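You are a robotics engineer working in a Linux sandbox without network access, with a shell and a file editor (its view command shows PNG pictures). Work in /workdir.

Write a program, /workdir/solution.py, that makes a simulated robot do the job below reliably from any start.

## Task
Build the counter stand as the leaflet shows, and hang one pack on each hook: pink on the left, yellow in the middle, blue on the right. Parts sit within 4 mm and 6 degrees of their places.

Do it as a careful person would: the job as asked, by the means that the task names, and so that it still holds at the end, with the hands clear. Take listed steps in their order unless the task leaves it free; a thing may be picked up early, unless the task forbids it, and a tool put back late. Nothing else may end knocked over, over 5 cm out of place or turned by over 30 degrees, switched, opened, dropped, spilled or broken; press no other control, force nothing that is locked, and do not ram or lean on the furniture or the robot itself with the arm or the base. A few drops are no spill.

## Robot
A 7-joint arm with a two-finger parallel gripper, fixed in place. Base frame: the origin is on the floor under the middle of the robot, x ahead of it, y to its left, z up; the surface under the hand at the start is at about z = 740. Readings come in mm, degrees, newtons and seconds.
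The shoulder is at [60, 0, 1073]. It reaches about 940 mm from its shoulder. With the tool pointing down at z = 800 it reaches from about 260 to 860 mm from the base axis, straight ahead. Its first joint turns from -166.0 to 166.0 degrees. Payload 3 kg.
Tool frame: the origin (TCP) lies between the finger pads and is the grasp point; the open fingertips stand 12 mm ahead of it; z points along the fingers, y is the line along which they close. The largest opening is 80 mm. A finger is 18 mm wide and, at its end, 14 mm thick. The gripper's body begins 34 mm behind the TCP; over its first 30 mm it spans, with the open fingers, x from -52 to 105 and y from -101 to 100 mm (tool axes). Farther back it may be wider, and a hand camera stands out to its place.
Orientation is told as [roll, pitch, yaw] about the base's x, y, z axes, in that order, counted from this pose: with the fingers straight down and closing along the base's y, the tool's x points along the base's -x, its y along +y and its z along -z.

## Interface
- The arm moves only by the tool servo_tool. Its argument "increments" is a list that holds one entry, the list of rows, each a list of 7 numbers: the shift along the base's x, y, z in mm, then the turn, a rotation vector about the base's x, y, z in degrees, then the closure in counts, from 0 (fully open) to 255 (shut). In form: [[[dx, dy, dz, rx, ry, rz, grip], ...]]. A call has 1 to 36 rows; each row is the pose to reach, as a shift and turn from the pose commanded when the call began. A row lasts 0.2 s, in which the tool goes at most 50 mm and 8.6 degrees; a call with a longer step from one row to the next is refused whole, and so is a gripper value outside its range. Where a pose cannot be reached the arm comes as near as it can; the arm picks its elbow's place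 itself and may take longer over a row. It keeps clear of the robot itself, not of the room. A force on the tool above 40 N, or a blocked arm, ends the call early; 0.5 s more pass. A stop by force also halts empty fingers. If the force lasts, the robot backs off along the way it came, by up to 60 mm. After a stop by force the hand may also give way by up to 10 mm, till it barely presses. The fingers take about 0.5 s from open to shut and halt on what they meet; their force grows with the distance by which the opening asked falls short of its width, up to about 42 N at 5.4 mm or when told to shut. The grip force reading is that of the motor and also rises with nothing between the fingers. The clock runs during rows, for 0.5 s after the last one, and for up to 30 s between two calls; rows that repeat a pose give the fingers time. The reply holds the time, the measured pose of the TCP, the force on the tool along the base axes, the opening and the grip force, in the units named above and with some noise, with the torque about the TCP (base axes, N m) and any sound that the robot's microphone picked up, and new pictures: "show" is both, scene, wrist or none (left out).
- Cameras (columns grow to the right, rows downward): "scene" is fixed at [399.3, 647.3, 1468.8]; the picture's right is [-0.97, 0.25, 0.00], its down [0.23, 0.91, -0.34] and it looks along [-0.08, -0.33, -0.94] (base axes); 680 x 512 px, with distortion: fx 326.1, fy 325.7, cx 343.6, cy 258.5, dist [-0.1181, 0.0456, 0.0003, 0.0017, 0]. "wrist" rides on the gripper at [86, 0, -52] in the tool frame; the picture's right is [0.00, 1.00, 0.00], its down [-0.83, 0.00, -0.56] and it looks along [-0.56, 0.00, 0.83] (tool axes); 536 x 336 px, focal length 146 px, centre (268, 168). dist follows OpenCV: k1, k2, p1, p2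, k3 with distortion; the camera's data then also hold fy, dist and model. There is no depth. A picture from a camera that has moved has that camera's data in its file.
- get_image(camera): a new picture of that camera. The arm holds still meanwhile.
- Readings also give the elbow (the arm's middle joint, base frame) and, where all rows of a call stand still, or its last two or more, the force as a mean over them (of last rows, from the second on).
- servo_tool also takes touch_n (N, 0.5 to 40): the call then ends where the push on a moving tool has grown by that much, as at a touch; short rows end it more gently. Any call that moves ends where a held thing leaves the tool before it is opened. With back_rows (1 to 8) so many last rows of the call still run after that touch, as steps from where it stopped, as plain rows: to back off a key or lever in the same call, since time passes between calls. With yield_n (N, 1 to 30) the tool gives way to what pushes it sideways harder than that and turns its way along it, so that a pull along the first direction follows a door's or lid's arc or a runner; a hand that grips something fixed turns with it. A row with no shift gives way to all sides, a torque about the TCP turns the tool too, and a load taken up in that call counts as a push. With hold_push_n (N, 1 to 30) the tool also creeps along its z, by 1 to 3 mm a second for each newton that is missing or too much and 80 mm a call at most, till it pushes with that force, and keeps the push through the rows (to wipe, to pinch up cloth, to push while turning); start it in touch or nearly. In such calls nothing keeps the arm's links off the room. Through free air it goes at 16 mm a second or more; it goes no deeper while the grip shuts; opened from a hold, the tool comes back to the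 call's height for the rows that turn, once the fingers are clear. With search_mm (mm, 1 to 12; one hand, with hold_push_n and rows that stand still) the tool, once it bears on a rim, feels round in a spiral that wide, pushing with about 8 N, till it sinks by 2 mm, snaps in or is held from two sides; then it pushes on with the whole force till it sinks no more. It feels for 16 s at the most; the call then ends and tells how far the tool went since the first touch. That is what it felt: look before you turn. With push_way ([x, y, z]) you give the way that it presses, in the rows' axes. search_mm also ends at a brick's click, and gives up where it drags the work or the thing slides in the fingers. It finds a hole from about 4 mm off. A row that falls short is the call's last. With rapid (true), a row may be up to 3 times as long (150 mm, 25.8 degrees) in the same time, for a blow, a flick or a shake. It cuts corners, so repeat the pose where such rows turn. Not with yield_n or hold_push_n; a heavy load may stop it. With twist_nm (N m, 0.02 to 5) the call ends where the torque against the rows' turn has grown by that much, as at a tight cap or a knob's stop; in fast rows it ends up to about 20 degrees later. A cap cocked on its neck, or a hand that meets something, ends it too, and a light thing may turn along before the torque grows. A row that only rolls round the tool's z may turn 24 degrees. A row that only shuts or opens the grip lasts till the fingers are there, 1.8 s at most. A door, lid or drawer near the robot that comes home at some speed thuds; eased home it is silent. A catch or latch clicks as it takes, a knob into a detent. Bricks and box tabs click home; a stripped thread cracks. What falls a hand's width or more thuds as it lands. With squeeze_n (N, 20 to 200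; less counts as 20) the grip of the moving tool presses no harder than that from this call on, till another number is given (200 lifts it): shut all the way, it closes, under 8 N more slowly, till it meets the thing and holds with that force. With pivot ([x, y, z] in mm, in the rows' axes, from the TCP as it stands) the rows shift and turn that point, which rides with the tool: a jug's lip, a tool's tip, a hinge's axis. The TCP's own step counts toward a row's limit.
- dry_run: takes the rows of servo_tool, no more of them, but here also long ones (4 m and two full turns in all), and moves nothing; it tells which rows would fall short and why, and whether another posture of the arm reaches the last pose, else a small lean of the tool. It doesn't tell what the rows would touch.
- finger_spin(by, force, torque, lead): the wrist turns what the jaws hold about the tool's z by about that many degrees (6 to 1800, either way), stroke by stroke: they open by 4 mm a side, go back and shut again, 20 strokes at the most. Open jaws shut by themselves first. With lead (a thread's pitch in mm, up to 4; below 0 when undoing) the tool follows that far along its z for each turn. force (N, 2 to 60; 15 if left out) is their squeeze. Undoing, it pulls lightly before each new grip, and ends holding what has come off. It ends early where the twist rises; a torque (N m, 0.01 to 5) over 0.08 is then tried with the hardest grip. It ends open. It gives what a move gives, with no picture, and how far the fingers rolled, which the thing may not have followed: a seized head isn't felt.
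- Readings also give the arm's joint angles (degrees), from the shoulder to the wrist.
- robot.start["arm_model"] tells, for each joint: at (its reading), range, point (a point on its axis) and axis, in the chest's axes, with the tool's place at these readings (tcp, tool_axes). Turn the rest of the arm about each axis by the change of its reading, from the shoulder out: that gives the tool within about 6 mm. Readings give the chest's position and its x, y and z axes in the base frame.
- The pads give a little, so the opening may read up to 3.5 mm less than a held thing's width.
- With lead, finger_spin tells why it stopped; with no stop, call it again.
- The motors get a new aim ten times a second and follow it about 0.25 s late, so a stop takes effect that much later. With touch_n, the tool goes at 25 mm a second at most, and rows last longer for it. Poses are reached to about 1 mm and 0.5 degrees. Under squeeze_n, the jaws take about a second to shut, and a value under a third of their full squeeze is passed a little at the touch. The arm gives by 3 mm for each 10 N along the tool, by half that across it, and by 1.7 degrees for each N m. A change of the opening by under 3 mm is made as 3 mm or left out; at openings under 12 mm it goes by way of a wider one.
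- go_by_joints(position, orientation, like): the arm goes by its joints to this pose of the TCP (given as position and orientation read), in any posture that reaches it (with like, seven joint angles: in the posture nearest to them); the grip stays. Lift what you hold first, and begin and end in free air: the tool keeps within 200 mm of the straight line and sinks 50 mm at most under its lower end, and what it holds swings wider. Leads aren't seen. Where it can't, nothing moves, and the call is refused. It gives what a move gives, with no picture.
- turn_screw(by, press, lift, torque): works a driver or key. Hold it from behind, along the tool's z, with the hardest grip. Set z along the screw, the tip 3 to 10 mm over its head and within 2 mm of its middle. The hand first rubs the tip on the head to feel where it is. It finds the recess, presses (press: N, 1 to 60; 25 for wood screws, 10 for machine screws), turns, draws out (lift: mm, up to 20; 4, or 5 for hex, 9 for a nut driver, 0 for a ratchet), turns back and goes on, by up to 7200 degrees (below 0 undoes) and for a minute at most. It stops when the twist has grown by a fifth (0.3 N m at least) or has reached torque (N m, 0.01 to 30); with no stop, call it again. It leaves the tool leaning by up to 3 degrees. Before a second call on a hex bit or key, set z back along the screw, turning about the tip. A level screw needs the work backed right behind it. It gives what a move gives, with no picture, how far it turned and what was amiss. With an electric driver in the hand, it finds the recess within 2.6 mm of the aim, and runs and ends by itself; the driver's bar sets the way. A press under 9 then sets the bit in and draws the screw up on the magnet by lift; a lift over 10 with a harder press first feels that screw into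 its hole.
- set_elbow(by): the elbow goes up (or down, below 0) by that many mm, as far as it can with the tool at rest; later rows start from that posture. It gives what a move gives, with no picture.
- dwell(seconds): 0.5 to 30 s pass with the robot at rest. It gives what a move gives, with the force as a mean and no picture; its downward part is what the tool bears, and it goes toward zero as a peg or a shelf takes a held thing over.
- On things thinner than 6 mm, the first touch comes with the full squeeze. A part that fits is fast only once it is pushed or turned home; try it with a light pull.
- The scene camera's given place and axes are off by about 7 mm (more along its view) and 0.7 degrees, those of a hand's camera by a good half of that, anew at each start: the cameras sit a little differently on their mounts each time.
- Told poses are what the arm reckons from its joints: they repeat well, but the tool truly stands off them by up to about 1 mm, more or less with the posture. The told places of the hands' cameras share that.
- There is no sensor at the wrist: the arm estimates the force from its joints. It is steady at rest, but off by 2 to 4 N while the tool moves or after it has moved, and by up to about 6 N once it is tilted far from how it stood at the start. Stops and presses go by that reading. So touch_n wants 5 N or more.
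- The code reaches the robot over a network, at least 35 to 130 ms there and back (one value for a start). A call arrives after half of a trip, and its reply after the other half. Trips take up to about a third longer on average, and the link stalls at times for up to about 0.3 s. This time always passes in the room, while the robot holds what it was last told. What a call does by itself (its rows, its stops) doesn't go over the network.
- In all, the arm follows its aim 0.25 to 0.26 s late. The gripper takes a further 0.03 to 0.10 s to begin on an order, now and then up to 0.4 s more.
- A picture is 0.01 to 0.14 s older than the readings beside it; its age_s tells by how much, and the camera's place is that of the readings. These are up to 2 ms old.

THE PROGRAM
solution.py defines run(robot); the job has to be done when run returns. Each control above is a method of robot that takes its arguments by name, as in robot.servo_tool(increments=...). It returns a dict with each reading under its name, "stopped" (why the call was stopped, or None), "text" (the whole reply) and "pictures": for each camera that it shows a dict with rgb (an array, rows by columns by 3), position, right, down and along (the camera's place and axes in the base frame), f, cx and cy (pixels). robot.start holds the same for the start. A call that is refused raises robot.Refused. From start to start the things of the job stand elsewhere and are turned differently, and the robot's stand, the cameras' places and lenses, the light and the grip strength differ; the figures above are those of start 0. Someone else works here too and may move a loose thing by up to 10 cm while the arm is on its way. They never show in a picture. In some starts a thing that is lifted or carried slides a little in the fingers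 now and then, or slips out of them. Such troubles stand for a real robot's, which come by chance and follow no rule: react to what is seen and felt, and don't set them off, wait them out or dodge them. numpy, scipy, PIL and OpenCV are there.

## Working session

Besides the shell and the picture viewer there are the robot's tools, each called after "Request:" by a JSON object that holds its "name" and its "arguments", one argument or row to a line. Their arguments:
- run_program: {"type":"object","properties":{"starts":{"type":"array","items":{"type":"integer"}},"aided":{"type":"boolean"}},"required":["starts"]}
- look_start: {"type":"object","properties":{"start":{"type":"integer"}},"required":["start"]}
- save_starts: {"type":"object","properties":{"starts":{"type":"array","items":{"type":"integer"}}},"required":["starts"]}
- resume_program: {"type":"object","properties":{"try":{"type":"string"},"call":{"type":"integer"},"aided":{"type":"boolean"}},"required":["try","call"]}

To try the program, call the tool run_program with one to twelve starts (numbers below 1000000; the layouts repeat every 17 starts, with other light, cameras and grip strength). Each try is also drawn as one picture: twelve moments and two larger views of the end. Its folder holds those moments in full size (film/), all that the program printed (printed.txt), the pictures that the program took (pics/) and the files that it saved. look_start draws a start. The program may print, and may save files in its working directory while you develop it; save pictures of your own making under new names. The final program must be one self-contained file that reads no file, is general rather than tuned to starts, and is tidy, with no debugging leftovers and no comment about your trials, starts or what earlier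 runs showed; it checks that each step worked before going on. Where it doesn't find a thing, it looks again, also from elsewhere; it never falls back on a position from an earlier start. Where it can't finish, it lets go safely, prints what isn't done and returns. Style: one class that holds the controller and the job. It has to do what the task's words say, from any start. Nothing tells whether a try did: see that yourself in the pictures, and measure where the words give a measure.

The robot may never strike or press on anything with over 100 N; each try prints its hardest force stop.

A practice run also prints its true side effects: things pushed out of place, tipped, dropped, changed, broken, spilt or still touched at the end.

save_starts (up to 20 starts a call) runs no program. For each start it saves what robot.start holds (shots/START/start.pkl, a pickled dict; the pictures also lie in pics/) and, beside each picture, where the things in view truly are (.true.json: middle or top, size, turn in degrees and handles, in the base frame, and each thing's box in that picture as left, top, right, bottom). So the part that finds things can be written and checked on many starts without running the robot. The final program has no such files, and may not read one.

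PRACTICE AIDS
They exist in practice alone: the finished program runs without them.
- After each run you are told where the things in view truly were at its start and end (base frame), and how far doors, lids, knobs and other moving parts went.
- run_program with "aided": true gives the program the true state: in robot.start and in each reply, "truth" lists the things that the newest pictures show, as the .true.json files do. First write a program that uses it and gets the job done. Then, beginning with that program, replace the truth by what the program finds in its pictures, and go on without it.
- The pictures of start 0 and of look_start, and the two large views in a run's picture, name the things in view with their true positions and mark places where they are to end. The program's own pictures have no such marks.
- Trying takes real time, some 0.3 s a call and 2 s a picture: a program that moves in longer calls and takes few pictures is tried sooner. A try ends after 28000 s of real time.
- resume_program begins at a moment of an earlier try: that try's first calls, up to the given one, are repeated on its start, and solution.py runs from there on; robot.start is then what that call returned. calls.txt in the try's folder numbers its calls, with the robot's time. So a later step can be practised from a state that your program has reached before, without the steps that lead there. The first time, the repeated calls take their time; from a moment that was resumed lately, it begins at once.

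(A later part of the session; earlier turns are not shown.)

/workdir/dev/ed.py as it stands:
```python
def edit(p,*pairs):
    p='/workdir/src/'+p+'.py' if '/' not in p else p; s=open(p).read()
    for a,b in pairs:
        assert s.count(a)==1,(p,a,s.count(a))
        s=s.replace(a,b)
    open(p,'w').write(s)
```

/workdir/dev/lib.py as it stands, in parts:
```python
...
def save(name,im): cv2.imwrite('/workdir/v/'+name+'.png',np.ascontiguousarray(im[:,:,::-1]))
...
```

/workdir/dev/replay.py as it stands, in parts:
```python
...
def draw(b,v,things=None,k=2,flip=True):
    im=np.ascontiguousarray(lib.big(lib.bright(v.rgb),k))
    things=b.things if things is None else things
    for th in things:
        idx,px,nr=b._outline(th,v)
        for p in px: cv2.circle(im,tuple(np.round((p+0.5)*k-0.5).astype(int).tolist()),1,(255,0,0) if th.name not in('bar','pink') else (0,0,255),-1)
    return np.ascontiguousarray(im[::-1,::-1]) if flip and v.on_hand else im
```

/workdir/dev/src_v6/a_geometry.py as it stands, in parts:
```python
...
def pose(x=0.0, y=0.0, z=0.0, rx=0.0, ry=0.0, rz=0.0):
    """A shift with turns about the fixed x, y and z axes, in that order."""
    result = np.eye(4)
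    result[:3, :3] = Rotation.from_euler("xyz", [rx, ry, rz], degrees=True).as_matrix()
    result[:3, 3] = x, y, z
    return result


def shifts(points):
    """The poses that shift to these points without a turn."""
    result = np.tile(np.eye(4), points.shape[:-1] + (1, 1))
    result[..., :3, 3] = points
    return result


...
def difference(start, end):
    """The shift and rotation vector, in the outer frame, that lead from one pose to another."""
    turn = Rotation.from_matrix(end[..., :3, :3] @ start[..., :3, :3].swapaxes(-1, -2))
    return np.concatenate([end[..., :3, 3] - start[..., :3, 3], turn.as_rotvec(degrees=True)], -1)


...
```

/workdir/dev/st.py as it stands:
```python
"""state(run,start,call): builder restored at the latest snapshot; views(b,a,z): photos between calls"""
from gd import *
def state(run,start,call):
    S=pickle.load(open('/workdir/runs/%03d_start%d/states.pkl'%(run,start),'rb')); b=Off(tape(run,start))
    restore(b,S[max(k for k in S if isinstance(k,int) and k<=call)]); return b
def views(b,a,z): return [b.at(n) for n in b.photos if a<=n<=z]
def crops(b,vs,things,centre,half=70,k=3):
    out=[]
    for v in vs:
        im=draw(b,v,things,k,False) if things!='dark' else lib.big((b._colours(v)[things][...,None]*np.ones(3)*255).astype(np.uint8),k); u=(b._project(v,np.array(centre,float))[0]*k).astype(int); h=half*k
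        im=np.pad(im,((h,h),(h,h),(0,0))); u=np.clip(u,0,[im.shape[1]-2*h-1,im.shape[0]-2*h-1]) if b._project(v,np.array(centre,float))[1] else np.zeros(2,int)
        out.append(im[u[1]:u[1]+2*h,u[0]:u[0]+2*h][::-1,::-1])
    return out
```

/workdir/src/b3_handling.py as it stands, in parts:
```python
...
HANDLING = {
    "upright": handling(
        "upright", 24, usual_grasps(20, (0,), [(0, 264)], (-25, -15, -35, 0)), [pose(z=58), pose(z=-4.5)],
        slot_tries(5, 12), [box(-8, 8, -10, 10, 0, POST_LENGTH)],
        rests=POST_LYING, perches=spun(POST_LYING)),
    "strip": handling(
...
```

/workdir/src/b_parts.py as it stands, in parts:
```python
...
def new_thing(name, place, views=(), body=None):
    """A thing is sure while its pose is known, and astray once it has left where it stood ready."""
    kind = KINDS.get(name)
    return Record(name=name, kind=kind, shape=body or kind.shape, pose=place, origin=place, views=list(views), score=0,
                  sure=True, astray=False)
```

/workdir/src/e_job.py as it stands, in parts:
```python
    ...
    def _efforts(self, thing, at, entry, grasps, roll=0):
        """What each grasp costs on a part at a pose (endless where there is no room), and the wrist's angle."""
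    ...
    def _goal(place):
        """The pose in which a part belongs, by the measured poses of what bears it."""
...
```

Request:
{"name": "resume_program", "arguments": {
  "try": "025_start213",
  "call": 212,
  "aided": true
}}

```text
start 213: the program ran to its end; ended at 580 s after 52 calls; force stops 0; side effects: none; picture: runs/029_start213/film.png
truly, at the start (base frame, mm): stand upright middle [778.0, 353.0, 890.0], turned -45.0 degrees; stand upright middle [834.0, 297.0, 890.0], turned -45.0 degrees; notched bar middle [333.0, 549.0, 751.0], turned 43.0 degrees; display hook middle [692.0, 303.0, 781.0], turned -45.0 degrees; hair clip pack middle [652.0, 129.0, 794.0], turned -45.0 degrees; display hook middle [721.0, 275.0, 781.0], turned -45.0 degrees; hair band pack middle [709.0, 72.0, 794.0], turned -45.0 degrees; display hook middle [749.0, 247.0, 781.0], turned -45.0 degrees; hair pin pack middle [595.0, 185.0, 794.0], turned -45.0 degrees; notched bar middle [122.0, 777.0, 751.0], turned -131.0 degrees; display hook middle [777.0, 218.0, 781.0], turned -45.0 degrees; hair clip pack middle [750.0, 113.0, 794.0], turned -45.0 degrees; display hook middle [806.0, 190.0, 781.0], turned -45.0 degrees; hair band pack middle [636.0, 226.0, 794.0], turned -45.0 degrees; display hook middle [834.0, 162.0, 781.0], turned -45.0 degrees; hair pin pack middle [693.0, 170.0, 794.0], turned -45.0 degrees
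truly, at the end (base frame, mm): stand upright middle [455.0, 582.0, 896.0], turned -45.0 degrees; stand upright middle [653.0, 384.0, 896.0], turned -45.0 degrees; notched bar middle [549.0, 479.0, 858.0], turned -45.0 degrees; display hook middle [469.0, 520.0, 862.0], turned -45.0 degrees; display hook middle [590.0, 400.0, 862.0], turned -45.0 degrees; notched bar middle [549.0, 478.0, 980.0], turned 135.0 degrees; display hook middle [529.0, 460.0, 862.0], turned -45.0 degrees; hair clip pack middle [467.0, 517.0, 808.0], turned -45.0 degrees; hair band pack middle [526.0, 457.0, 808.0], turned -45.0 degrees; hair pin pack middle [587.0, 397.0, 808.0], turned -45.0 degrees; price strip middle [490.0, 418.0, 772.0], turned -45.0 degrees; header sign middle [248.0, 695.0, 782.0], turned 41.0 degrees; stand base middle [535.0, 464.0, 764.0], turned -45.0 degrees
[('cli', [-45.0, 87.0, 67.0], -45.0, 1), ('ban', [-46.0, 1.0, 67.0], -45.0, 1), ('pin', [-45.0, -84.0, 67.0], -45.0, 1)]
[('cli', [-45.0, 85.0, 67.0], -45.0, 2), ('ban', [-46.0, 1.0, 67.0], -45.0, 1), ('pin', [-45.0, -84.0, 67.0], -45.0, 1)]
[('cli', [-45.0, 85.0, 67.0], -45.0, 1), ('ban', [-46.0, 1.0, 67.0], -45.0, 1), ('pin', [-45.0, -84.0, 67.0], -45.0, 1)]
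real 60 cpu 7 calls 53
```

```bash
cd /workdir/dev; ./py <<'E'
from ed import edit
edit('e_job',
('''        """Pinches a pack that hangs askew with the hand held square, and hangs it anew."""''','''        """Pinches a pack that hangs askew, with the hand square and clear of the bar, and hangs it anew."""'''),
('''        steps, grasps, tools = way.entry[-2:], way.usual.copy(), goal @ way.usual.pose
        tools[:, :3, 3] = (thing.pose @ grasps.pose)[:, :3, 3]
        grasps.pose = inv(thing.pose) @ tools
''','''        steps, grasps = way.entry[-2:], way.usual.copy()
        offsets = ((thing.pose - goal) @ grasps.pose)[:, :3, 3]
        grasps.pose = inv(thing.pose) @ shifts(np.minimum(offsets, (2, np.inf, np.inf))) @ goal @ grasps.pose
'''))
E
./py <<'E'
from st import *
b=state(25,213,213); 
for p in b.places[7:10]:
    for d in [pose(rz=10),pose(rz=-10),pose(x=4),pose(y=4),pose(y=-4),pose(x=3,rz=15),pose(x=3,rz=-15)]:
        thing,goal,way=p.thing,b._goal(p),HANDLING[p.name]; thing.pose=goal@d
        steps, grasps = way.entry[-2:], way.usual.copy()
        offsets = ((thing.pose - goal) @ grasps.pose)[:, :3, 3]
        grasps.pose = inv(thing.pose) @ shifts(np.minimum(offsets, (2, np.inf, np.inf))) @ goal @ grasps.pose
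        c=b._efforts(thing, thing.pose, steps[:1], grasps)[0]+ grasps.cost+b._efforts(thing, goal, steps[:1], way.usual)[0]
        print(difference(np.eye(4),d)[[0,1,5]],c.min().round(),end=' | ')
    print(); thing.pose=goal
E
for f in ../runs/0{13,14,15,16,18,19,20,22,25}_*/log.txt; do python3 - "$f" <<'E'
import sys,re
L=open(sys.argv[1]).read().split('\n'); cur=None
out=[]
for l in L:
    if l.startswith('TAKE'): astray='astray' in l; slid=''
    if l.startswith('PUT'): cur=[l.split()[1],0,astray,'']
    elif cur and l.startswith('    gauge'):
        cur[1]+=1
        if 'SLID' in l: cur[3]='slid'
    elif cur and (l.startswith('    fit '+cur[0]) or l.startswith('MISHAP') or l.startswith('DOUBT')):
        print(sys.argv[1].split('/')[2],cur[0],cur[1],'astray' if cur[2] else 'ready',cur[3] or '-',l.split()[0]); cur=None
E
done > /tmp/puts.txt; awk '{k=$2; if(k=="pink"||k=="blue"||k=="yellow")k="pack"; n[k]++; if($3>1)m[k]++} END{for(k in n)print k,n[k],m[k]+0}' /tmp/puts.txt; awk '$3>1' /tmp/puts.txt | tail -40
```

```text
[ 0.  0. 10.] 17.0 | [  0.   0. -10.] 20.0 | [4. 0. 0.] 20.0 | [0. 4. 0.] 16.0 | [ 0. -4.  0.] 25.0 | [ 3.  0. 15.] 18.0 | [  3.   0. -15.] 20.0 | 
[ 0.  0. 10.] 20.0 | [  0.   0. -10.] 18.0 | [4. 0. 0.] 20.0 | [0. 4. 0.] 30.0 | [ 0. -4.  0.] 17.0 | [ 3.  0. 15.] 20.0 | [  3.   0. -15.] 18.0 | 
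[ 0.  0. 10.] 19.0 | [  0.   0. -10.] 20.0 | [4. 0. 0.] 20.0 | [0. 4. 0.] 20.0 | [ 0. -4.  0.] 20.0 | [ 3.  0. 15.] 20.0 | [  3.   0. -15.] 20.0 | 
strip 71 6
hook 415 53
upright 137 6
pack 321 15
header 62 11
bar 134 6
019_start13 hook 9 astray - MISHAP
019_start13 hook 9 astray - MISHAP
019_start13 hook 9 astray - MISHAP
019_start13 hook 9 astray - MISHAP
019_start13 hook 9 astray - MISHAP
019_start13 hook 9 astray - MISHAP
019_start13 hook 9 astray slid MISHAP
019_start13 hook 9 astray slid MISHAP
019_start13 hook 9 astray - MISHAP
019_start13 hook 9 astray - MISHAP
019_start13 hook 9 astray - MISHAP
019_start13 hook 9 astray - MISHAP
019_start13 hook 9 astray - MISHAP
019_start13 hook 9 astray - MISHAP
019_start13 hook 9 ready - MISHAP
019_start13 hook 9 astray slid MISHAP
019_start13 hook 9 astray - MISHAP
019_start13 hook 9 astray - MISHAP
019_start13 hook 9 astray - MISHAP
019_start13 hook 9 astray - MISHAP
019_start13 blue 2 ready - fit
019_start15 bar 2 ready - fit
019_start15 bar 9 ready - MISHAP
019_start15 bar 9 astray - MISHAP
019_start15 bar 9 astray - MISHAP
019_start15 hook 2 ready - fit
019_start7 bar 2 ready - fit
020_start0 hook 2 ready slid fit
020_start0 yellow 5 ready - fit
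020_start5 pink 3 astray - fit
020_start5 yellow 2 astray - fit
022_start0 strip 4 ready - fit
022_start0 blue 3 ready slid fit
022_start16 upright 9 ready - MISHAP
022_start16 upright 9 ready - MISHAP
022_start16 upright 9 astray - MISHAP
022_start16 upright 9 astray - MISHAP
022_start16 upright 9 astray - MISHAP
025_start218 upright 2 ready slid fit
025_start218 bar 3 ready slid fit
```

```bash
cd /workdir/dev; n=$(grep -n '#154 photo' ../runs/025_start218/log.txt | cut -d: -f1); sed -n "$((n-16)),$((n))p" ../runs/025_start218/log.txt | sed 's/  */ /g' | cut -c1-170; ./py <<'E'
from st import *
b=state(25,218,176); bar=b.places[3].thing; posts=[p.thing for p in b.places[:2]]
vs=[b.at(n) for n in (175,185)]
ims=[draw(b,v,[bar,*posts],2,False)[::-1,::-1] for v in vs]
v=b.at(166); g=new_thing('bar',pose(-36,3,135)); ims.append(lib.big(v.rgb,2)[::-1,::-1])
lib.save('a',np.vstack([i[100:600] for i in ims]))
E
```

```text
 #143 355s move [-89.1 70.2 280.8 -0. -8. -0.2] F [0.8, -0.5, -1.1] op 14.2 q3 -2 q4 145 q6 42
 #144 photo
 #145 357s move [-90.6 -70.4 280.1 0.1 -8.1 -0. ] F [2.2, -0.1, 0.2] op 14.2 q3 -13 q4 145 q6 42
 #146 photo
 fit upright 0.94 [ 0.1 139.9 13.7 -0. 0. 0.2] moved [ 0.1 -0.1 -0.6 -0. 0. 0.2] 
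 fit upright 0.92 [ -0.2 -140.2 14. -0.1 -0.1 0.1] moved [-0.2 -0.2 -0.3 -0.1 -0.1 0.1] 
TAKE bar [-197.5 30. -0.9 -0. 0.2 23.3] tool [-219.2 80.6 23.6 0.2 -12. 113.2] w 8.0 roll 0 cost 4.5 
 #147 365s move [-214.9 71.3 74.3 0.1 -11.7 113.5] F [0.7, -0.7, 0.4] op 24.1 q3 -22 q4 162 q6 21
 #148 photo
 fit bar 0.96 [-197.7 29.9 -0.9 -0. 0.7 23.3] moved [-0.2 -0.1 0. -0.2 0.5 -0. ] 
 #149 366s feel [-214.8 72.7 62.4 0.6 -12.3 113.4] F [0.8, -0.1, -0.2] op 24.1 q3 -24 q4 160 q6 21
 #150 370s feel [-219.1 81. 24. 1. -11.8 112.8] F [1.0, -1.4, 0.1] op 24.1 q3 -16 q4 156 q6 19
 #151 371s move [-219.1 81. 24. 1. -11.8 112.8] F [1.0, -1.4, 0.0] op 7.4 q3 -16 q4 156 q6 19
 #152 374s feel [-219.7 81.1 75.7 1. -11.9 112.7] F [0.2, -0.1, -1.7] op 7.4 q3 -24 q4 162 q6 22
PUT bar [-12.4 -0.1 105.4 0. 0. -0.1]
 #153 379s move [-37.1 58.4 159.5 0. -11.9 90.4] F [0.8, -3.0, -1.1] op 7.4 q3 -31 q4 134 q6 39
 #154 photo
```

View /workdir/v/a.png

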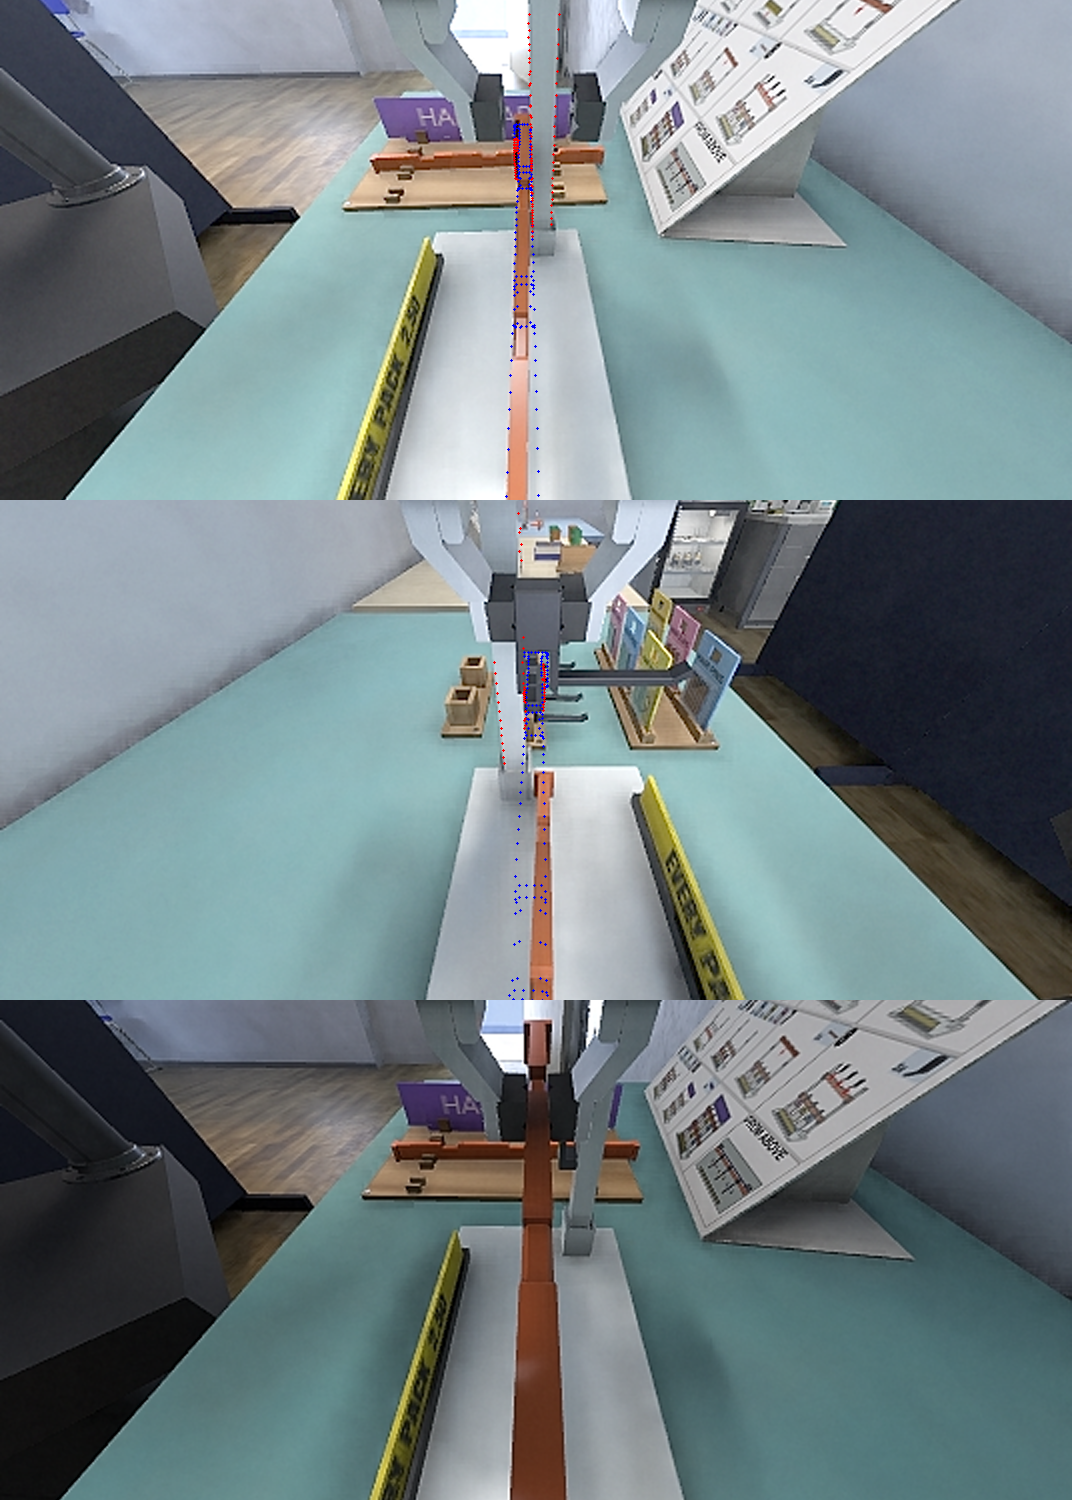

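```bash
cd /workdir/src; wc -l *; cat e_job*
```

```text
   252 a_geometry.py
    40 b2_robot.py
   218 b3_handling.py
   143 b_parts.py
   408 c_vision.py
   244 d_motion.py
   688 e_job.py
  1993 total

    # ------------------------------------------------------------------ looking

    def _photo(self, camera="wrist"):
        return self._view(self.robot.get_image(camera=camera), camera)

    def _roomy(self, goals):
        """Whether the hand can stand freely at each of these poses."""
        opening = max(self.opening, self.reply["opening"])
        return self._clearance(goals[:, None], self._posture(goals), opening, CLUTTER)[:, 0] > 12

    def _look_from(self, goals):
        """Takes a picture from each of the poses that the hand can get to."""
        return [self._photo() for goal in goals[self._roomy(goals)] if self._travel(goal)]

    def _overview(self):
        return self._look_from(OVERVIEW if self.tool[1, 3] < 0 else OVERVIEW[::-1])

    def _look_at(self, point, distance, count):
        """Takes pictures of a point from well spread sides, from farther off where there is no room."""
        pitches, yaws, scales = lattice((-20, 0, 20), range(0, 360, 30), (1, 1.3, 1.7)).T
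        turns = stations(*((*point, pitch, yaw) for pitch, yaw in zip(pitches, yaws)))
        goals = turns @ shifts(-self.mount[:3, 3] - np.outer(scales * distance, SIGHT))
        sights, eyes = goals[:, :3, :3] @ SIGHT, (goals @ self.mount)[:, :3, 3]
        covered = [any(hidden(np.array([point]) - 15 * sight, eye, other)[0] for other in self._others())
                   for sight, eye in zip(sights, eyes)]
        wrists = self._posture(goals)[:, 6]
        merits = np.where(self._roomy(goals), -scales - covered - np.abs(wrists) / 1000, -np.inf)
        chosen, novelty = [], np.ones(len(goals))
        for _ in range(count):
            chosen.append((merits + novelty + 0.1 * sights[:, 2]).argmax())
            novelty = np.minimum(novelty, norm(sights - sights[chosen[-1]], axis=1))
            merits[chosen[-1]] = -np.inf
        views = self._look_from(goals[sorted(chosen, key=lambda k: wrists[k] * -self.reply["joint angles"][6])])
        among_packs = CHANNEL_X < point[0] < CRADLE_X and abs(point[1]) < POST_Y and 50 < point[2] < SLOT_FLOOR
        return views + self._look_from(FRONT_VIEWS) if among_packs else views

    def _rebase(self, base, views):
        """Makes the base's measured pose the origin of the stand's frame."""
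        self.frame, base.pose = self.frame @ base.pose, np.eye(4)
        for view in views:
            self._aim(view)
            view.colours = None

    def _find_base(self):
        """Finds the base, calibrates the hand's camera on it, and gives the pictures taken for that."""
        self.frame, self.eye, self.hand_rim, self.things = pose(z=TABLE_HEIGHT), np.eye(4), 31, []
        if self.mishap:
            self._run([pose(rz=-np.copysign(25, self.tool[1, 3])) @ self.tool], 30)
        self.things = self._find_standing("base", [self._photo("scene"), self._photo()], ((150, 950), (-800, 800)))
        if not self.things or self.things[0].score < 0.3:
            raise RuntimeError("the base was not found")
        base, kind, spread = self.things[0], KINDS["base"], (10, 10, 1, 0.005, 0.005, 2)
        base.pose = pose(*base.pose[:2, 3], rz=heading(base.pose))
        self._rebase(base, [])
        views = self._overview()
        if len(views) < 2:
            raise RuntimeError("the base is out of reach")
        white = self._shade(kind.marks[0][1], views)
        table = self._shade(BASE_RIM, views) / white
        self.white, self.table_tint = white / white[1], np.log(table / table[1])
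        base.pose = self._climb(kind, base.pose, base.pose, (12, 12, 0, 0, 0, 2), views, self._layers(views, []))
        self._fit(base, views, base.pose, spread, (4, 3, 3, 2, 1.5, 1.5), calibrate=True)
        self.hand_rim = 7
        self._rebase(base, views)
        if self._match(base, views) < 0.3:
            raise RuntimeError("the base was not found")
        views += self._look_from(BASE_VIEWS)
        self._fit(base, views, base.pose, spread, (4, 3, 2, 1.5, 1.5, 1), calibrate=True)
        self._rebase(base, views)
        return views

    def _survey(self):
        """Finds the base, the parts that stand ready, and where the table is bare."""
        views = self._find_base() + self._look_from(STOCK_VIEWS)
        for name, count in COUNTS.items():
            while count:
                found = [thing for thing in self._find_standing(name, views, TABLE, count) if thing.score > FAIR_SCORE]
                if not found:
                    break
                count -= len(found)
                self.things += found
                for thing in found:
                    thing.sure = max(thing.score, self._match(thing, views) - 0.1) > 0.47 or name not in HANDLING
        self.things += [new_thing("holder", thing.pose, body=HOLDERS[thing.name])
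                        for thing in self._others() if thing.name in HOLDERS]
        cells = lattice(*(np.arange(low, high, MAP_CELL) for low, high in TABLE), 0)[:, None]
        shares = np.max([self._share("table", cells, [view], self._layers([view], [])) for view in views], 0)
        self._map_table(shares.reshape(self.room.shape) > 0.5)
        self._list_missing()
        self.mishap = None

    def _map_table(self, bare):
        """Notes for each spot how far the table is bare all round it, and how far off its edge is."""
        bare = np.pad(bare[1:-1, 1:-1].astype(np.uint8), 1)
        if bare.any():
            top = cv2.fillConvexPoly(bare.copy(), cv2.convexHull(cv2.findNonZero(bare)), 1)
            self.room, self.margin = (MAP_CELL * cv2.distanceTransform(area, cv2.DIST_L2, 3) for area in (bare, top))

    def _list_missing(self):
        """Notes the parts that are still to be found."""
        for name in HANDLING:
            for _ in range(COUNTS[name] - sum(thing.name == name for thing in self.things)):
                self.things.append(new_thing(name, pose(*SEARCH_SPOTS[0], -POST_LENGTH)))
                self.things[-1].sure = False

    def _open(self):
        """The places, in their order, that are empty and could bear a part."""
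        return (place for place in self.places if not place.thing and all(support.thing for support in place.supports))

    def _filled(self):
        """The places that hold a part, as do those that bear them."""
        return (place for place in self.places if all(each.thing for each in (place, *place.supports)))

    def _doubt(self, thing):
        """Marks a part as one that has to be found anew."""
        thing.sure = False
        for place in self.places:
            if place.thing is thing:
                place.thing = None

    def _measure(self, thing, views, spread, pivot=None, earlier=()):
        """Measures a part anew, doubts it if the views don't show it there, and tells whether they do."""
        before = thing.pose
        self._fit(thing, [*earlier, *views], middle_of(thing) if pivot is None else pivot, spread, (5, 3, 2, 1.5, 1.5))
        thing.views = [*earlier, *views]
        if self._match(thing, views) < LEAST_MATCH:
            thing.pose = before
            self._doubt(thing)
        return thing.sure

    def _sightings(self, thing):
        """Seeks a part where it was last and then all over the table; yields what a close look finds."""
        last, tried = middle_of(thing)[:3, 3], []
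        likely = [thing.origin, *(self._goal(place) for place in self._open() if place.name == thing.name)]
        spots = [(*spot, thing.shape.middle[2]) for spot in (last[:2], *SEARCH_SPOTS)]
        for spot in [last] * int(last[2] > spots[0][2] + 40) + spots:
            views = self._look_at(spot, 300 + thing.shape.size[2] / 4, 3)
            guesses = self._find_fallen(thing.name, views, thing.pose, likely)[:2]
            while guesses:
                guess = guesses.pop(0)
                middle = middle_of(guess)[:3, 3]
                if guess.score < 0.25 or any(norm(middle - point) < 20 for point in tried):
                    continue
                tried.append(middle)
                thing.pose = guess.pose
                views = self._look_at(middle, 150 + thing.shape.size.max() / 6, 4)
                for found in self._find_fallen(thing.name, views, guess.pose, likely)[:1]:
                    if norm(middle_of(found)[:3, 3] - middle) < 35:
                        yield found
                    elif found.score > FAIR_SCORE:
                        guesses.insert(0, found)

    def _locate(self, thing):
        """Replaces a doubted part by its first clear sighting, or else by the best one if that is fair."""
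        best = None
        for found in self._sightings(thing):
            best = found if not best or found.score > best.score else best
            if best.score > CLEAR_SCORE:
                break
        self.things = [other for other in self.things if other is not thing]
        if best and best.score > FAIR_SCORE:
            best.astray = True
            self.things.append(best)

    def _take_stock(self):
        """Finds the parts in doubt, checks all others after a mishap, and sees which places are filled."""
        for thing in [thing for thing in self.things if not thing.sure]:
            self._locate(thing)
        if self.mishap:
            views = self._overview() + self._look_from(FRONT_VIEWS)
            for thing in self._others():
                if thing.name in HANDLING and self._match(thing, views) < LEAST_MATCH:
                    self._doubt(thing)
            self.mishap = None
            return self._take_stock()
        for place in self._open():
            place.thing = next((thing for thing in self._loose(place.name) if self._sits(thing, place)), None)

    # ------------------------------------------------------------------ choosing a move

    def _loose(self, name=None):
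        """The known parts, of one kind or of all, that are not in a place."""
        return [thing for thing in self._others() if thing.name in HANDLING and name in (None, thing.name)
                and not any(place.thing is thing for place in self.places)]

    def _efforts(self, thing, at, entry, grasps, roll=0):
        """What each grasp costs on a part at a pose (endless where there is no room), and the wrist's angle."""
        tools = at @ grasps.pose @ pose(rx=roll)
        costs, wrists = np.full(len(tools), np.inf), np.zeros(len(tools))
        able = (tools[:, 2, 2] < LEVEL) & (grasps.sink * roll == 0) & (grasps.firm | (at[2, 3] < CRADLE_FLOORS[0]))
        if able.any():
            steps = interpolate([*around(at, entry), at], 26, 7) @ inv(at)
            paths = np.concatenate([steps @ tools[able, None],
                                    tools[able, None] @ interpolate([np.eye(4), BACK], 26, 7)[1:]], 1)
            joints = self._posture(paths[:, 0])
            gaps = self._clearance(paths, joints, opening_for(thing, grasps.width[able], roll), 0, thing).min(1)
            costs[able], wrists[able] = np.where(gaps > -1, cramp(gaps), np.inf), joints[:, 6]
        bare = on_map(self.room, fingertips(tools, grasps.width)) > 0
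        uneven = (bare[:, 0] != bare[:, 1]) & (grasps.sink > 0) & (tools[:, 2, 3] < CLUTTER)
        return costs + 14 * uneven, wrists

    def _can_shift(self, thing, start, shift):
        """Whether a part runs into nothing as it is shifted from a pose."""
        gaps = separation(thing, shifts(np.linspace((0, 0, 0), shift, 14)) @ start, self._others(thing))
        return gaps.min() > gaps[0] - 3.5

    def _takes(self, thing, grasps, wrists=0):
        """The ways to take a part as it lies, one for each grasp that has room."""
        if not self._can_shift(thing, thing.pose, LIFT[:3, 3]):
            return []
        ways = list(itertools.product(HANDLING[thing.name].rolls, (0, 180) if thing.kind.two_faced else (0,)))
        costs = []
        for roll, flip in ways:
            at = thing.pose @ pose(rz=flip)
            efforts, angles = self._efforts(thing, at, [LIFT], grasps, roll)
            tools = at @ grasps.pose @ pose(rx=roll)
            for tool, width in self.snags:
                tips = norm(fingertips(tools, grasps.width)[:, None] - fingertips(tool, width)[:, None], axis=3)
                offs = np.c_[tips.min(2) / 26, (tools - tool)[:, :3, 2] * 2]
                efforts += 14 * np.exp(-(offs ** 2).sum(1))
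            costs.append(efforts + grasps.cost + abs(roll) / 2.5 + np.abs(angles - wrists) / 200)
        return [Record(thing=thing, index=k, grasp=grasps[k], strain=cost, cost=cost, roll=ways[way][0],
                       flip=ways[way][1], stop=None, shift=None, frees=None)
                for k, (cost, way) in enumerate(zip(np.min(costs, 0), np.argmin(costs, 0))) if cost < np.inf]

    def _direct_move(self, thing, goal, usual=False):
        """The best move that brings a part straight into its place, or None."""
        grasps = HANDLING[thing.name].usual if usual else grasps_for(thing)
        efforts, wrists = self._efforts(thing, goal, HANDLING[thing.name].entry[:-1], grasps)
        able = efforts < np.inf
        moves = self._takes(thing, grasps[able], wrists[able]) if able.any() else []
        for move in moves:
            move.cost += efforts[able][move.index]
        return min(moves, key=lambda move: move.cost, default=None)

    def _stops(self, thing, rests, avoid=None):
        """Poses in which a part can be set down on bare table or on an upright, with their costs."""
        spots = lattice(*(np.arange(low, high, 30) for low, high in TABLE), 0)
        taken = cKDTree(np.vstack([transform(other.pose, other.shape.points) for other in self._others(thing)]))
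        stops = [(post.thing.pose @ pose(z=POST_LENGTH) @ perch, 6)
                 for post in self.places[:2] if post.thing for perch in HANDLING[thing.name].perches]
        for rest in spun(rests):
            poses = shifts(spots) @ rest
            points = transform(poses, thing.shape.points[::4])
            room = np.minimum(on_map(self.room, points), taken.query(points, distance_upper_bound=50)[0]).min(1)
            if avoid is not None:
                room = np.minimum(room, cKDTree(avoid).query(points)[0].min(1) - 110)
            costs = norm(spots[:, :2] - PARKING, axis=1) / 60 + np.maximum(50 - room, 0) / 10
            stops += [(poses[k], costs[k]) for k in np.argsort(costs + 1000 * (room < 20))[:2] if room[k] >= 20]
        others = [other for other in self._others(thing) if other.name != "upright" or other.astray]
        return [(stop, cost) for stop, cost in stops
                if not any(overlap(Record(shape=thing.shape, pose=stop), other) for other in others)]

    def _stopover_move(self, thing, goal=None, avoid=None):
        """The best move that sets a part down so that it can go on to a goal, or just aside; or None."""
        way, grasps, best = HANDLING[thing.name], grasps_for(thing), None
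< truncated lines 267-392 >
...     raise RuntimeError(f"no {place.name} can be taken")

    # ------------------------------------------------------------------ handling

    def _bring(self, goal):
        if not self._travel(goal):
            raise RuntimeError("there is no free way")

    def _grasp(self, move):
        """Looks at a part from just above, and grips it."""
        thing, grasp = move.thing, move.grasp
        thing.origin = thing.pose = thing.pose @ pose(rz=move.flip)
        rolled = grasp.pose @ pose(rx=move.roll)
        self.snags.append((thing.pose @ rolled, grasp.width))
        self.opening = opening_for(thing, grasp.width, move.roll)
        self._bring(thing.pose @ rolled @ BACK)
        spread = (3, 3, 3, 2, 2, 2) if thing.astray else (3, 3, 1, 0.5, 1, 2)
        if not self._measure(thing, [self._photo()], spread, earlier=thing.views):
            self.snags.pop()
            raise RuntimeError(f"the {thing.name} is no longer where it was")
        tool = thing.pose @ rolled
        if not (self._feel(tool @ pose(z=-40)) and self._feel(tool, 3)):
            self._abandon(thing, f"the fingers met something on their way to the {thing.name}")
        if grasp.sink:
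            self._feel(tool @ pose(z=grasp.sink), 1)
            self._run([self.tool @ pose(z=-0.4)], 1)
        self._set_opening(0, squeeze_n=20 if grasp.width > 30 else 200)
        if not max(0.4 * grasp.width, 0.95 * grasp.width - 3.5) < self.reply["opening"] < grasp.width + 2:
            self._set_opening(opening_for(thing, grasp.width, move.roll))
            self._abandon(thing, f"the fingers missed the {thing.name}")
        off = difference(np.eye(4), inv(self.tool) @ tool)
        self.held, self.held_width = thing, grasp.width
        self.grip = from_twist(off * (1, 0, 1, 0, 1, 0)) @ inv(grasp.pose)

    def _take(self, move):
        """Grips a part and lifts it."""
        self._grasp(move)
        tool, snags, self.snags = self.tool, self.snags, []
        if not self._run([LIFT @ tool], 8, touch_n=25):
            self.snags = snags
            self._run([tool], 4, touch_n=12)
            self._release()
            self._doubt(move.thing)
            raise RuntimeError(f"the {move.thing.name} did not come free")

    def _drag(self, move):
        """Drags a part with the shut fingers: they push it from behind, or they press on it."""
        thing, self.opening = move.thing, 0
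        self.dragged.append(middle_of(thing)[:3, 3] + move.shift)
        self._bring(move.tool @ BACK)
        self._doubt(thing)
        arrived = self._feel(move.tool @ pose(z=-15))
        if arrived and move.run_up:
            if not self._run([move.tool], 1.5, touch_n=8):
                self._run([self.tool @ pose(z=-1.5)], 2)
            self._feel(pose(*move.shift * (1 + move.run_up / norm(move.shift))) @ self.tool, 4)
        elif arrived and not self._feel(pose(z=-10) @ move.tool, 1):
            self._run([pose(*move.shift) @ self.tool], 5, hold_push_n=6, push_way=[0, 0, -1], touch_n=18)
        thing.pose = pose(*(self.tool - move.tool)[:2, 3]) @ thing.pose
        self._feel(self.tool @ BACK, 8)

    def _abandon(self, thing, reason):
        self._feel(self.tool @ BACK)
        self._doubt(thing)
        raise RuntimeError(reason)

    def _release(self):
        """Opens the fingers and draws them back."""
        thing, self.held = self.held, None
        self._set_opening(opening_for(thing, self.held_width))
        self._feel(self.tool @ BACK, 8)

    def _fit_slide(self, thing, view):
        """Fits the held part to a view; it may have slid down as far as the pads still touch it."""
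        tool = self.tool
        self._fit(thing, [view], tool, (0.01, 0.5, 0.01, 0.5, 0.01, 0.5), (3, 2, 1.5))
        way = tool[:3, :3] @ (-tool[2, 0], 0, 0.1 - tool[2, 2])
        way /= norm(way)
        starts, merits = shifts(np.outer(SLIDES, way)) @ thing.pose, []
        pads = Record(pose=tool, shape=block(-11, 11, -self.held_width / 2, self.held_width / 2, -8, 14))
        touched = separation(thing, starts, [pads]) < 0
        for thing.pose in starts:
            merits.append(self._agreement(thing, view, way))
        thing.pose = starts[np.argmax(merits * np.where(SLIDES < 2, 1, 0.9 * touched))]
        self._fit(thing, [view], tool, (1.5, 0.3, 0.7, 0.3, 1.5, 0.3))

    def _gauge(self, view):
        """Measures how the part sits in the fingers; if it does not show as expected, it may have swung."""
        thing, tool, best = self.held, self.tool, -1
        self.hand = Record(pose=tool, shape=shape(*[("clear", s) for s in hand_solids(self.held_width + 0.2)[:7]]))
        for thing.pose in tool @ SWINGS @ self.grip:
            self._fit_slide(thing, view)
            match = self._match(thing, [view]) + 0.15 * (best < 0)
            if match > best:
                best, self.grip = match, inv(tool) @ thing.pose
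            if best > 0.75:
                break
        thing.pose = tool @ self.grip

    def _set_down(self, stop):
        """Lowers the held part till it touches, and lets go of it."""
        thing = self.held
        self._bring(around(stop, SET_DOWN)[0] @ inv(self.grip))
        self._gauge(self._photo())
        above, near, below = around(stop, SET_DOWN) @ inv(self.grip)
        if self._feel(above) and self._feel(near):
            self._feel(below, 1)
        thing.origin = stop
        self._release()
        self._doubt(thing)

    def _unload(self):
        """Sets the held part down: in one of its rests, or as it is held, or at last on whatever is under it."""
        thing = self.held
        grasp = np.rec.array([(inv(self.grip), self.held_width, 0, True, 0)], GRASP)
        for rests in (HANDLING[thing.name].rests, [grounded(thing)]):
            if not self.held:
                return
            stops = [(cost + self._efforts(thing, stop, SET_DOWN[:-1], grasp)[0][0], stop)
                     for stop, cost in self._stops(thing, rests)]
            cost, stop = min(stops, key=lambda entry: entry[0], default=(np.inf, None))
            if cost < np.inf:
                self._attempt(partial(self._set_down, stop))
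        if self.held:
            self._feel(pose(z=-self.tool[2, 3]) @ self.tool, 3)
            self._release()
            self._doubt(thing)

    def _enter(self, path, height):
        """Feels along the way into a place, and tells whether the part got below a height; if not, it backs out."""
        done = 0
        while done < len(path) - 1 and self._feel(path[done]):
            done += 1
        if done == len(path) - 1:
            self._feel(path[-1])
            if self.held.pose[2, 3] < height:
                return True
        self._run(path[:max(done, 1)][::-1], 8)
        return False

    def _put(self, place):
        """Brings the held part into its place, with small shifts where it does not go in at once."""
        thing, way = self.held, HANDLING[place.name]
        self._bring(around(self._goal(place), way.entry)[0] @ inv(self.grip))
        for *nudge, slack in way.tries:
            view = self._photo()
            self._gauge(view)
            if len(place.supports) == 1:
                support = place.supports[0].thing
                if not self._measure(support, [view], (1, 1, 0.5, 0.3, 1, 0.5), earlier=support.views[-1:]):
                    raise RuntimeError(f"the {support.name} is no longer in its place")
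            goal = self._goal(place)
            if self._enter(pose(*nudge) @ around(goal, way.entry) @ inv(self.grip), goal[2, 3] + slack):
                break
        else:
            raise RuntimeError(f"the {thing.name} did not go into its place")
        self._leave(place)

    def _leave(self, place):
        """Lets go of the held part in a place, and checks how it sits."""
        thing = self.held
        self._release()
        thing.pose, thing.astray, place.thing, self.dragged = self._goal(place), False, thing, []
        self._check(place, [self._photo()], (2, 2, 1, 0.5, 2, 1))

    def _straighten(self, place):
        """Pinches a pack that hangs askew, with the hand square and clear of the bar, and hangs it anew."""
        thing, goal, way = place.thing, self._goal(place), HANDLING[place.name]
        steps, grasps = way.entry[-2:], way.usual.copy()
        offsets = ((thing.pose - goal) @ grasps.pose)[:, :3, 3]
        grasps.pose = inv(thing.pose) @ shifts(np.minimum(offsets, (2, np.inf, np.inf))) @ goal @ grasps.pose
        costs = self._efforts(thing, thing.pose, steps[:1], grasps)[0] + grasps.cost
        costs += self._efforts(thing, goal, steps[:1], way.usual)[0]
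        place.touch_ups += 1
        if costs.min() < np.inf:
            place.thing = None
            self._grasp(Record(thing=thing, grasp=grasps[costs.argmin()], roll=0, flip=0))
            self.snags, self.grip = [], inv(way.usual[costs.argmin()].pose)
            for step in around(goal, steps):
                self._feel(step @ inv(self.grip), 2)
            self._leave(place)

    # ------------------------------------------------------------------ the job

    @staticmethod
    def _places():
        """The leaflet's steps in their order; a place's spot is given in the frame of what bears it."""
        def place(name, spot, *supports):
            places.append(Record(name=name, spot=np.array([spot], float), supports=supports, thing=None, tries=0,
                                 touch_ups=0))
            return places[-1]

        places = []
        posts = [place("upright", (0, side * POST_Y, SOCKET_FLOOR)) for side in SIDES]
        place("strip", (CHANNEL_X, 0, CHANNEL_FLOOR))
        for floor in CRADLE_FLOORS:
            bar = place("bar", (CRADLE_X, 0, floor), *posts)
            hooks = {colour: place("hook", (0, NOTCHES[colour], NOTCH_FLOOR), bar)
                     for colour in ("blue", "pink", "yellow")}
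            for colour, hook in hooks.items():
                place(colour, (PACK_X, 0, ARM_TOP), hook)
        place("header", (0, 0, SLOT_FLOOR - HEADER_TAB), *posts)
        return places

    @staticmethod
    def _goal(place):
        """The pose in which a part belongs, by the measured poses of what bears it."""
        bearers = [support.thing.pose for support in place.supports] or [np.eye(4)]
        points = transform(np.array(bearers), place.spot)[:, 0]
        if len(bearers) == 2:
            dx, dy, _ = points[0] - points[1]
            return pose(*points.mean(0), rz=np.degrees(np.arctan2(-dx, dy)))
        return pose(*points[0]) @ pose(z=-HOLE[1] if place.name in NOTCHES else 0)

    def _sits(self, thing, place, limits=None):
        """Whether a part is in a place; a pack is judged by its hole."""
        if thing.kind.two_faced and thing.pose[0, 0] < 0:
            thing.pose = thing.pose @ pose(rz=180)
        anchor, usual = (pose(z=HOLE[1]), HANGING) if place.name in NOTCHES else (shifts(thing.shape.middle), SEATED)
        return (np.abs(difference(self._goal(place) @ anchor, thing.pose @ anchor)) < (limits or usual)).all()

    def _check(self, place, views, spread, pivot=None):
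        """Measures the part in a place, and doubts it unless it sits there."""
        thing = place.thing
        if self._measure(thing, views, spread, pivot) and not self._sits(thing, place):
            self._doubt(thing)

    def _review(self, posts):
        """Measures the uprights and the last row of packs, and gives those packs that hang askew."""
        views = self._look_from(POST_VIEWS)
        packs = [place for place in self._filled() if place.name in NOTCHES][-3:]
        for post in posts:
            post.thing.pose = self._goal(post)
            self._check(post, views, (0.4, 0.4, 0.5, 0.5, 0.5, 0.7), post.thing.pose @ pose(z=15))
        for pack in packs:
            self._check(pack, views, PACK_SPREAD)
        if not all(place.thing for place in (*posts, *packs)):
            raise RuntimeError("an upright or a pack is not in its place")
        return [pack for pack in packs if pack.touch_ups < 2 and not self._sits(pack.thing, pack, SQUARE)]

    def _free_hemmed_bar(self):
        """Sets a bar aside if the uprights would later stand in the way of taking it."""
        self._take_stock()
        bars, grasps = self._loose("bar"), HANDLING["bar"].usual
        costs, things = [], self.things
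        for self.things in (things + [new_thing("upright", self._goal(post)) for post in self.places[:2]], things):
            costs.append([min((move.cost for move in self._takes(bar, grasps)), default=50) for bar in bars])
        for bar, after, before in zip(bars, *costs):
            if (after > before + 2 or bar.pose[0, 3] > 0) and (move := self._stopover_move(bar)):
                self._take(move)
                self._set_down(move.stop)
                self._take_stock()

    def _advance(self):
        """Makes one move for the first place that is open; with none left, inspects the whole stand."""
        if self.held:
            self._unload()
        self._take_stock()
        place = next((place for place in self._open() if place.tries < TRIES), None)
        if place is None:
            return self._inspect()
        place.tries += 1
        if not self._loose(place.name):
            place.tries += 3
            return self._list_missing()
        if len(place.supports) == 2 and (askew := self._review(place.supports)):
            return self._straighten(askew[0])
        move = self._choose(place)
        if move.shift is not None:
            return self._drag(move)
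        self._take(move)
        if move.frees:
            self._doubt(move.frees)
        return self._put(place) if move.stop is None else self._set_down(move.stop)

    def _inspect(self):
        views = self._look_from(FRONT_VIEWS)
        for place in self._filled():
            self._check(place, views, PACK_SPREAD if place.name in NOTCHES else (1, 2, 1, 0.5, 1, 0.5))
        self.inspected = all(thing.sure for thing in self.things)

    def _attempt(self, step):
        """Runs a step, and tells whether it went through."""
        try:
            step()
        except (RuntimeError, ValueError, IndexError, self.robot.Refused) as mishap:
            self.mishap = str(mishap)
            return False
        return True

    def build(self):
        if any(self._attempt(self._survey) for _ in range(5)):
            self._attempt(self._free_hemmed_bar)
            for _ in range(MOVES):
                if self._attempt(self._advance) and self.inspected or self.reply["clock"] > PATIENCE:
                    break
            if self.held:
                self._attempt(self._unload)
            if not self.inspected:
                self._attempt(partial(self._bring, HOME))
        left = [place.name + " pack" * (place.name in NOTCHES) for place in self.places if not place.thing]
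        print(f"Not done: {', '.join(left)}." if left else "The stand is built and the packs hang on their hooks.")


def run(robot):
    StandBuilder(robot).build()
```

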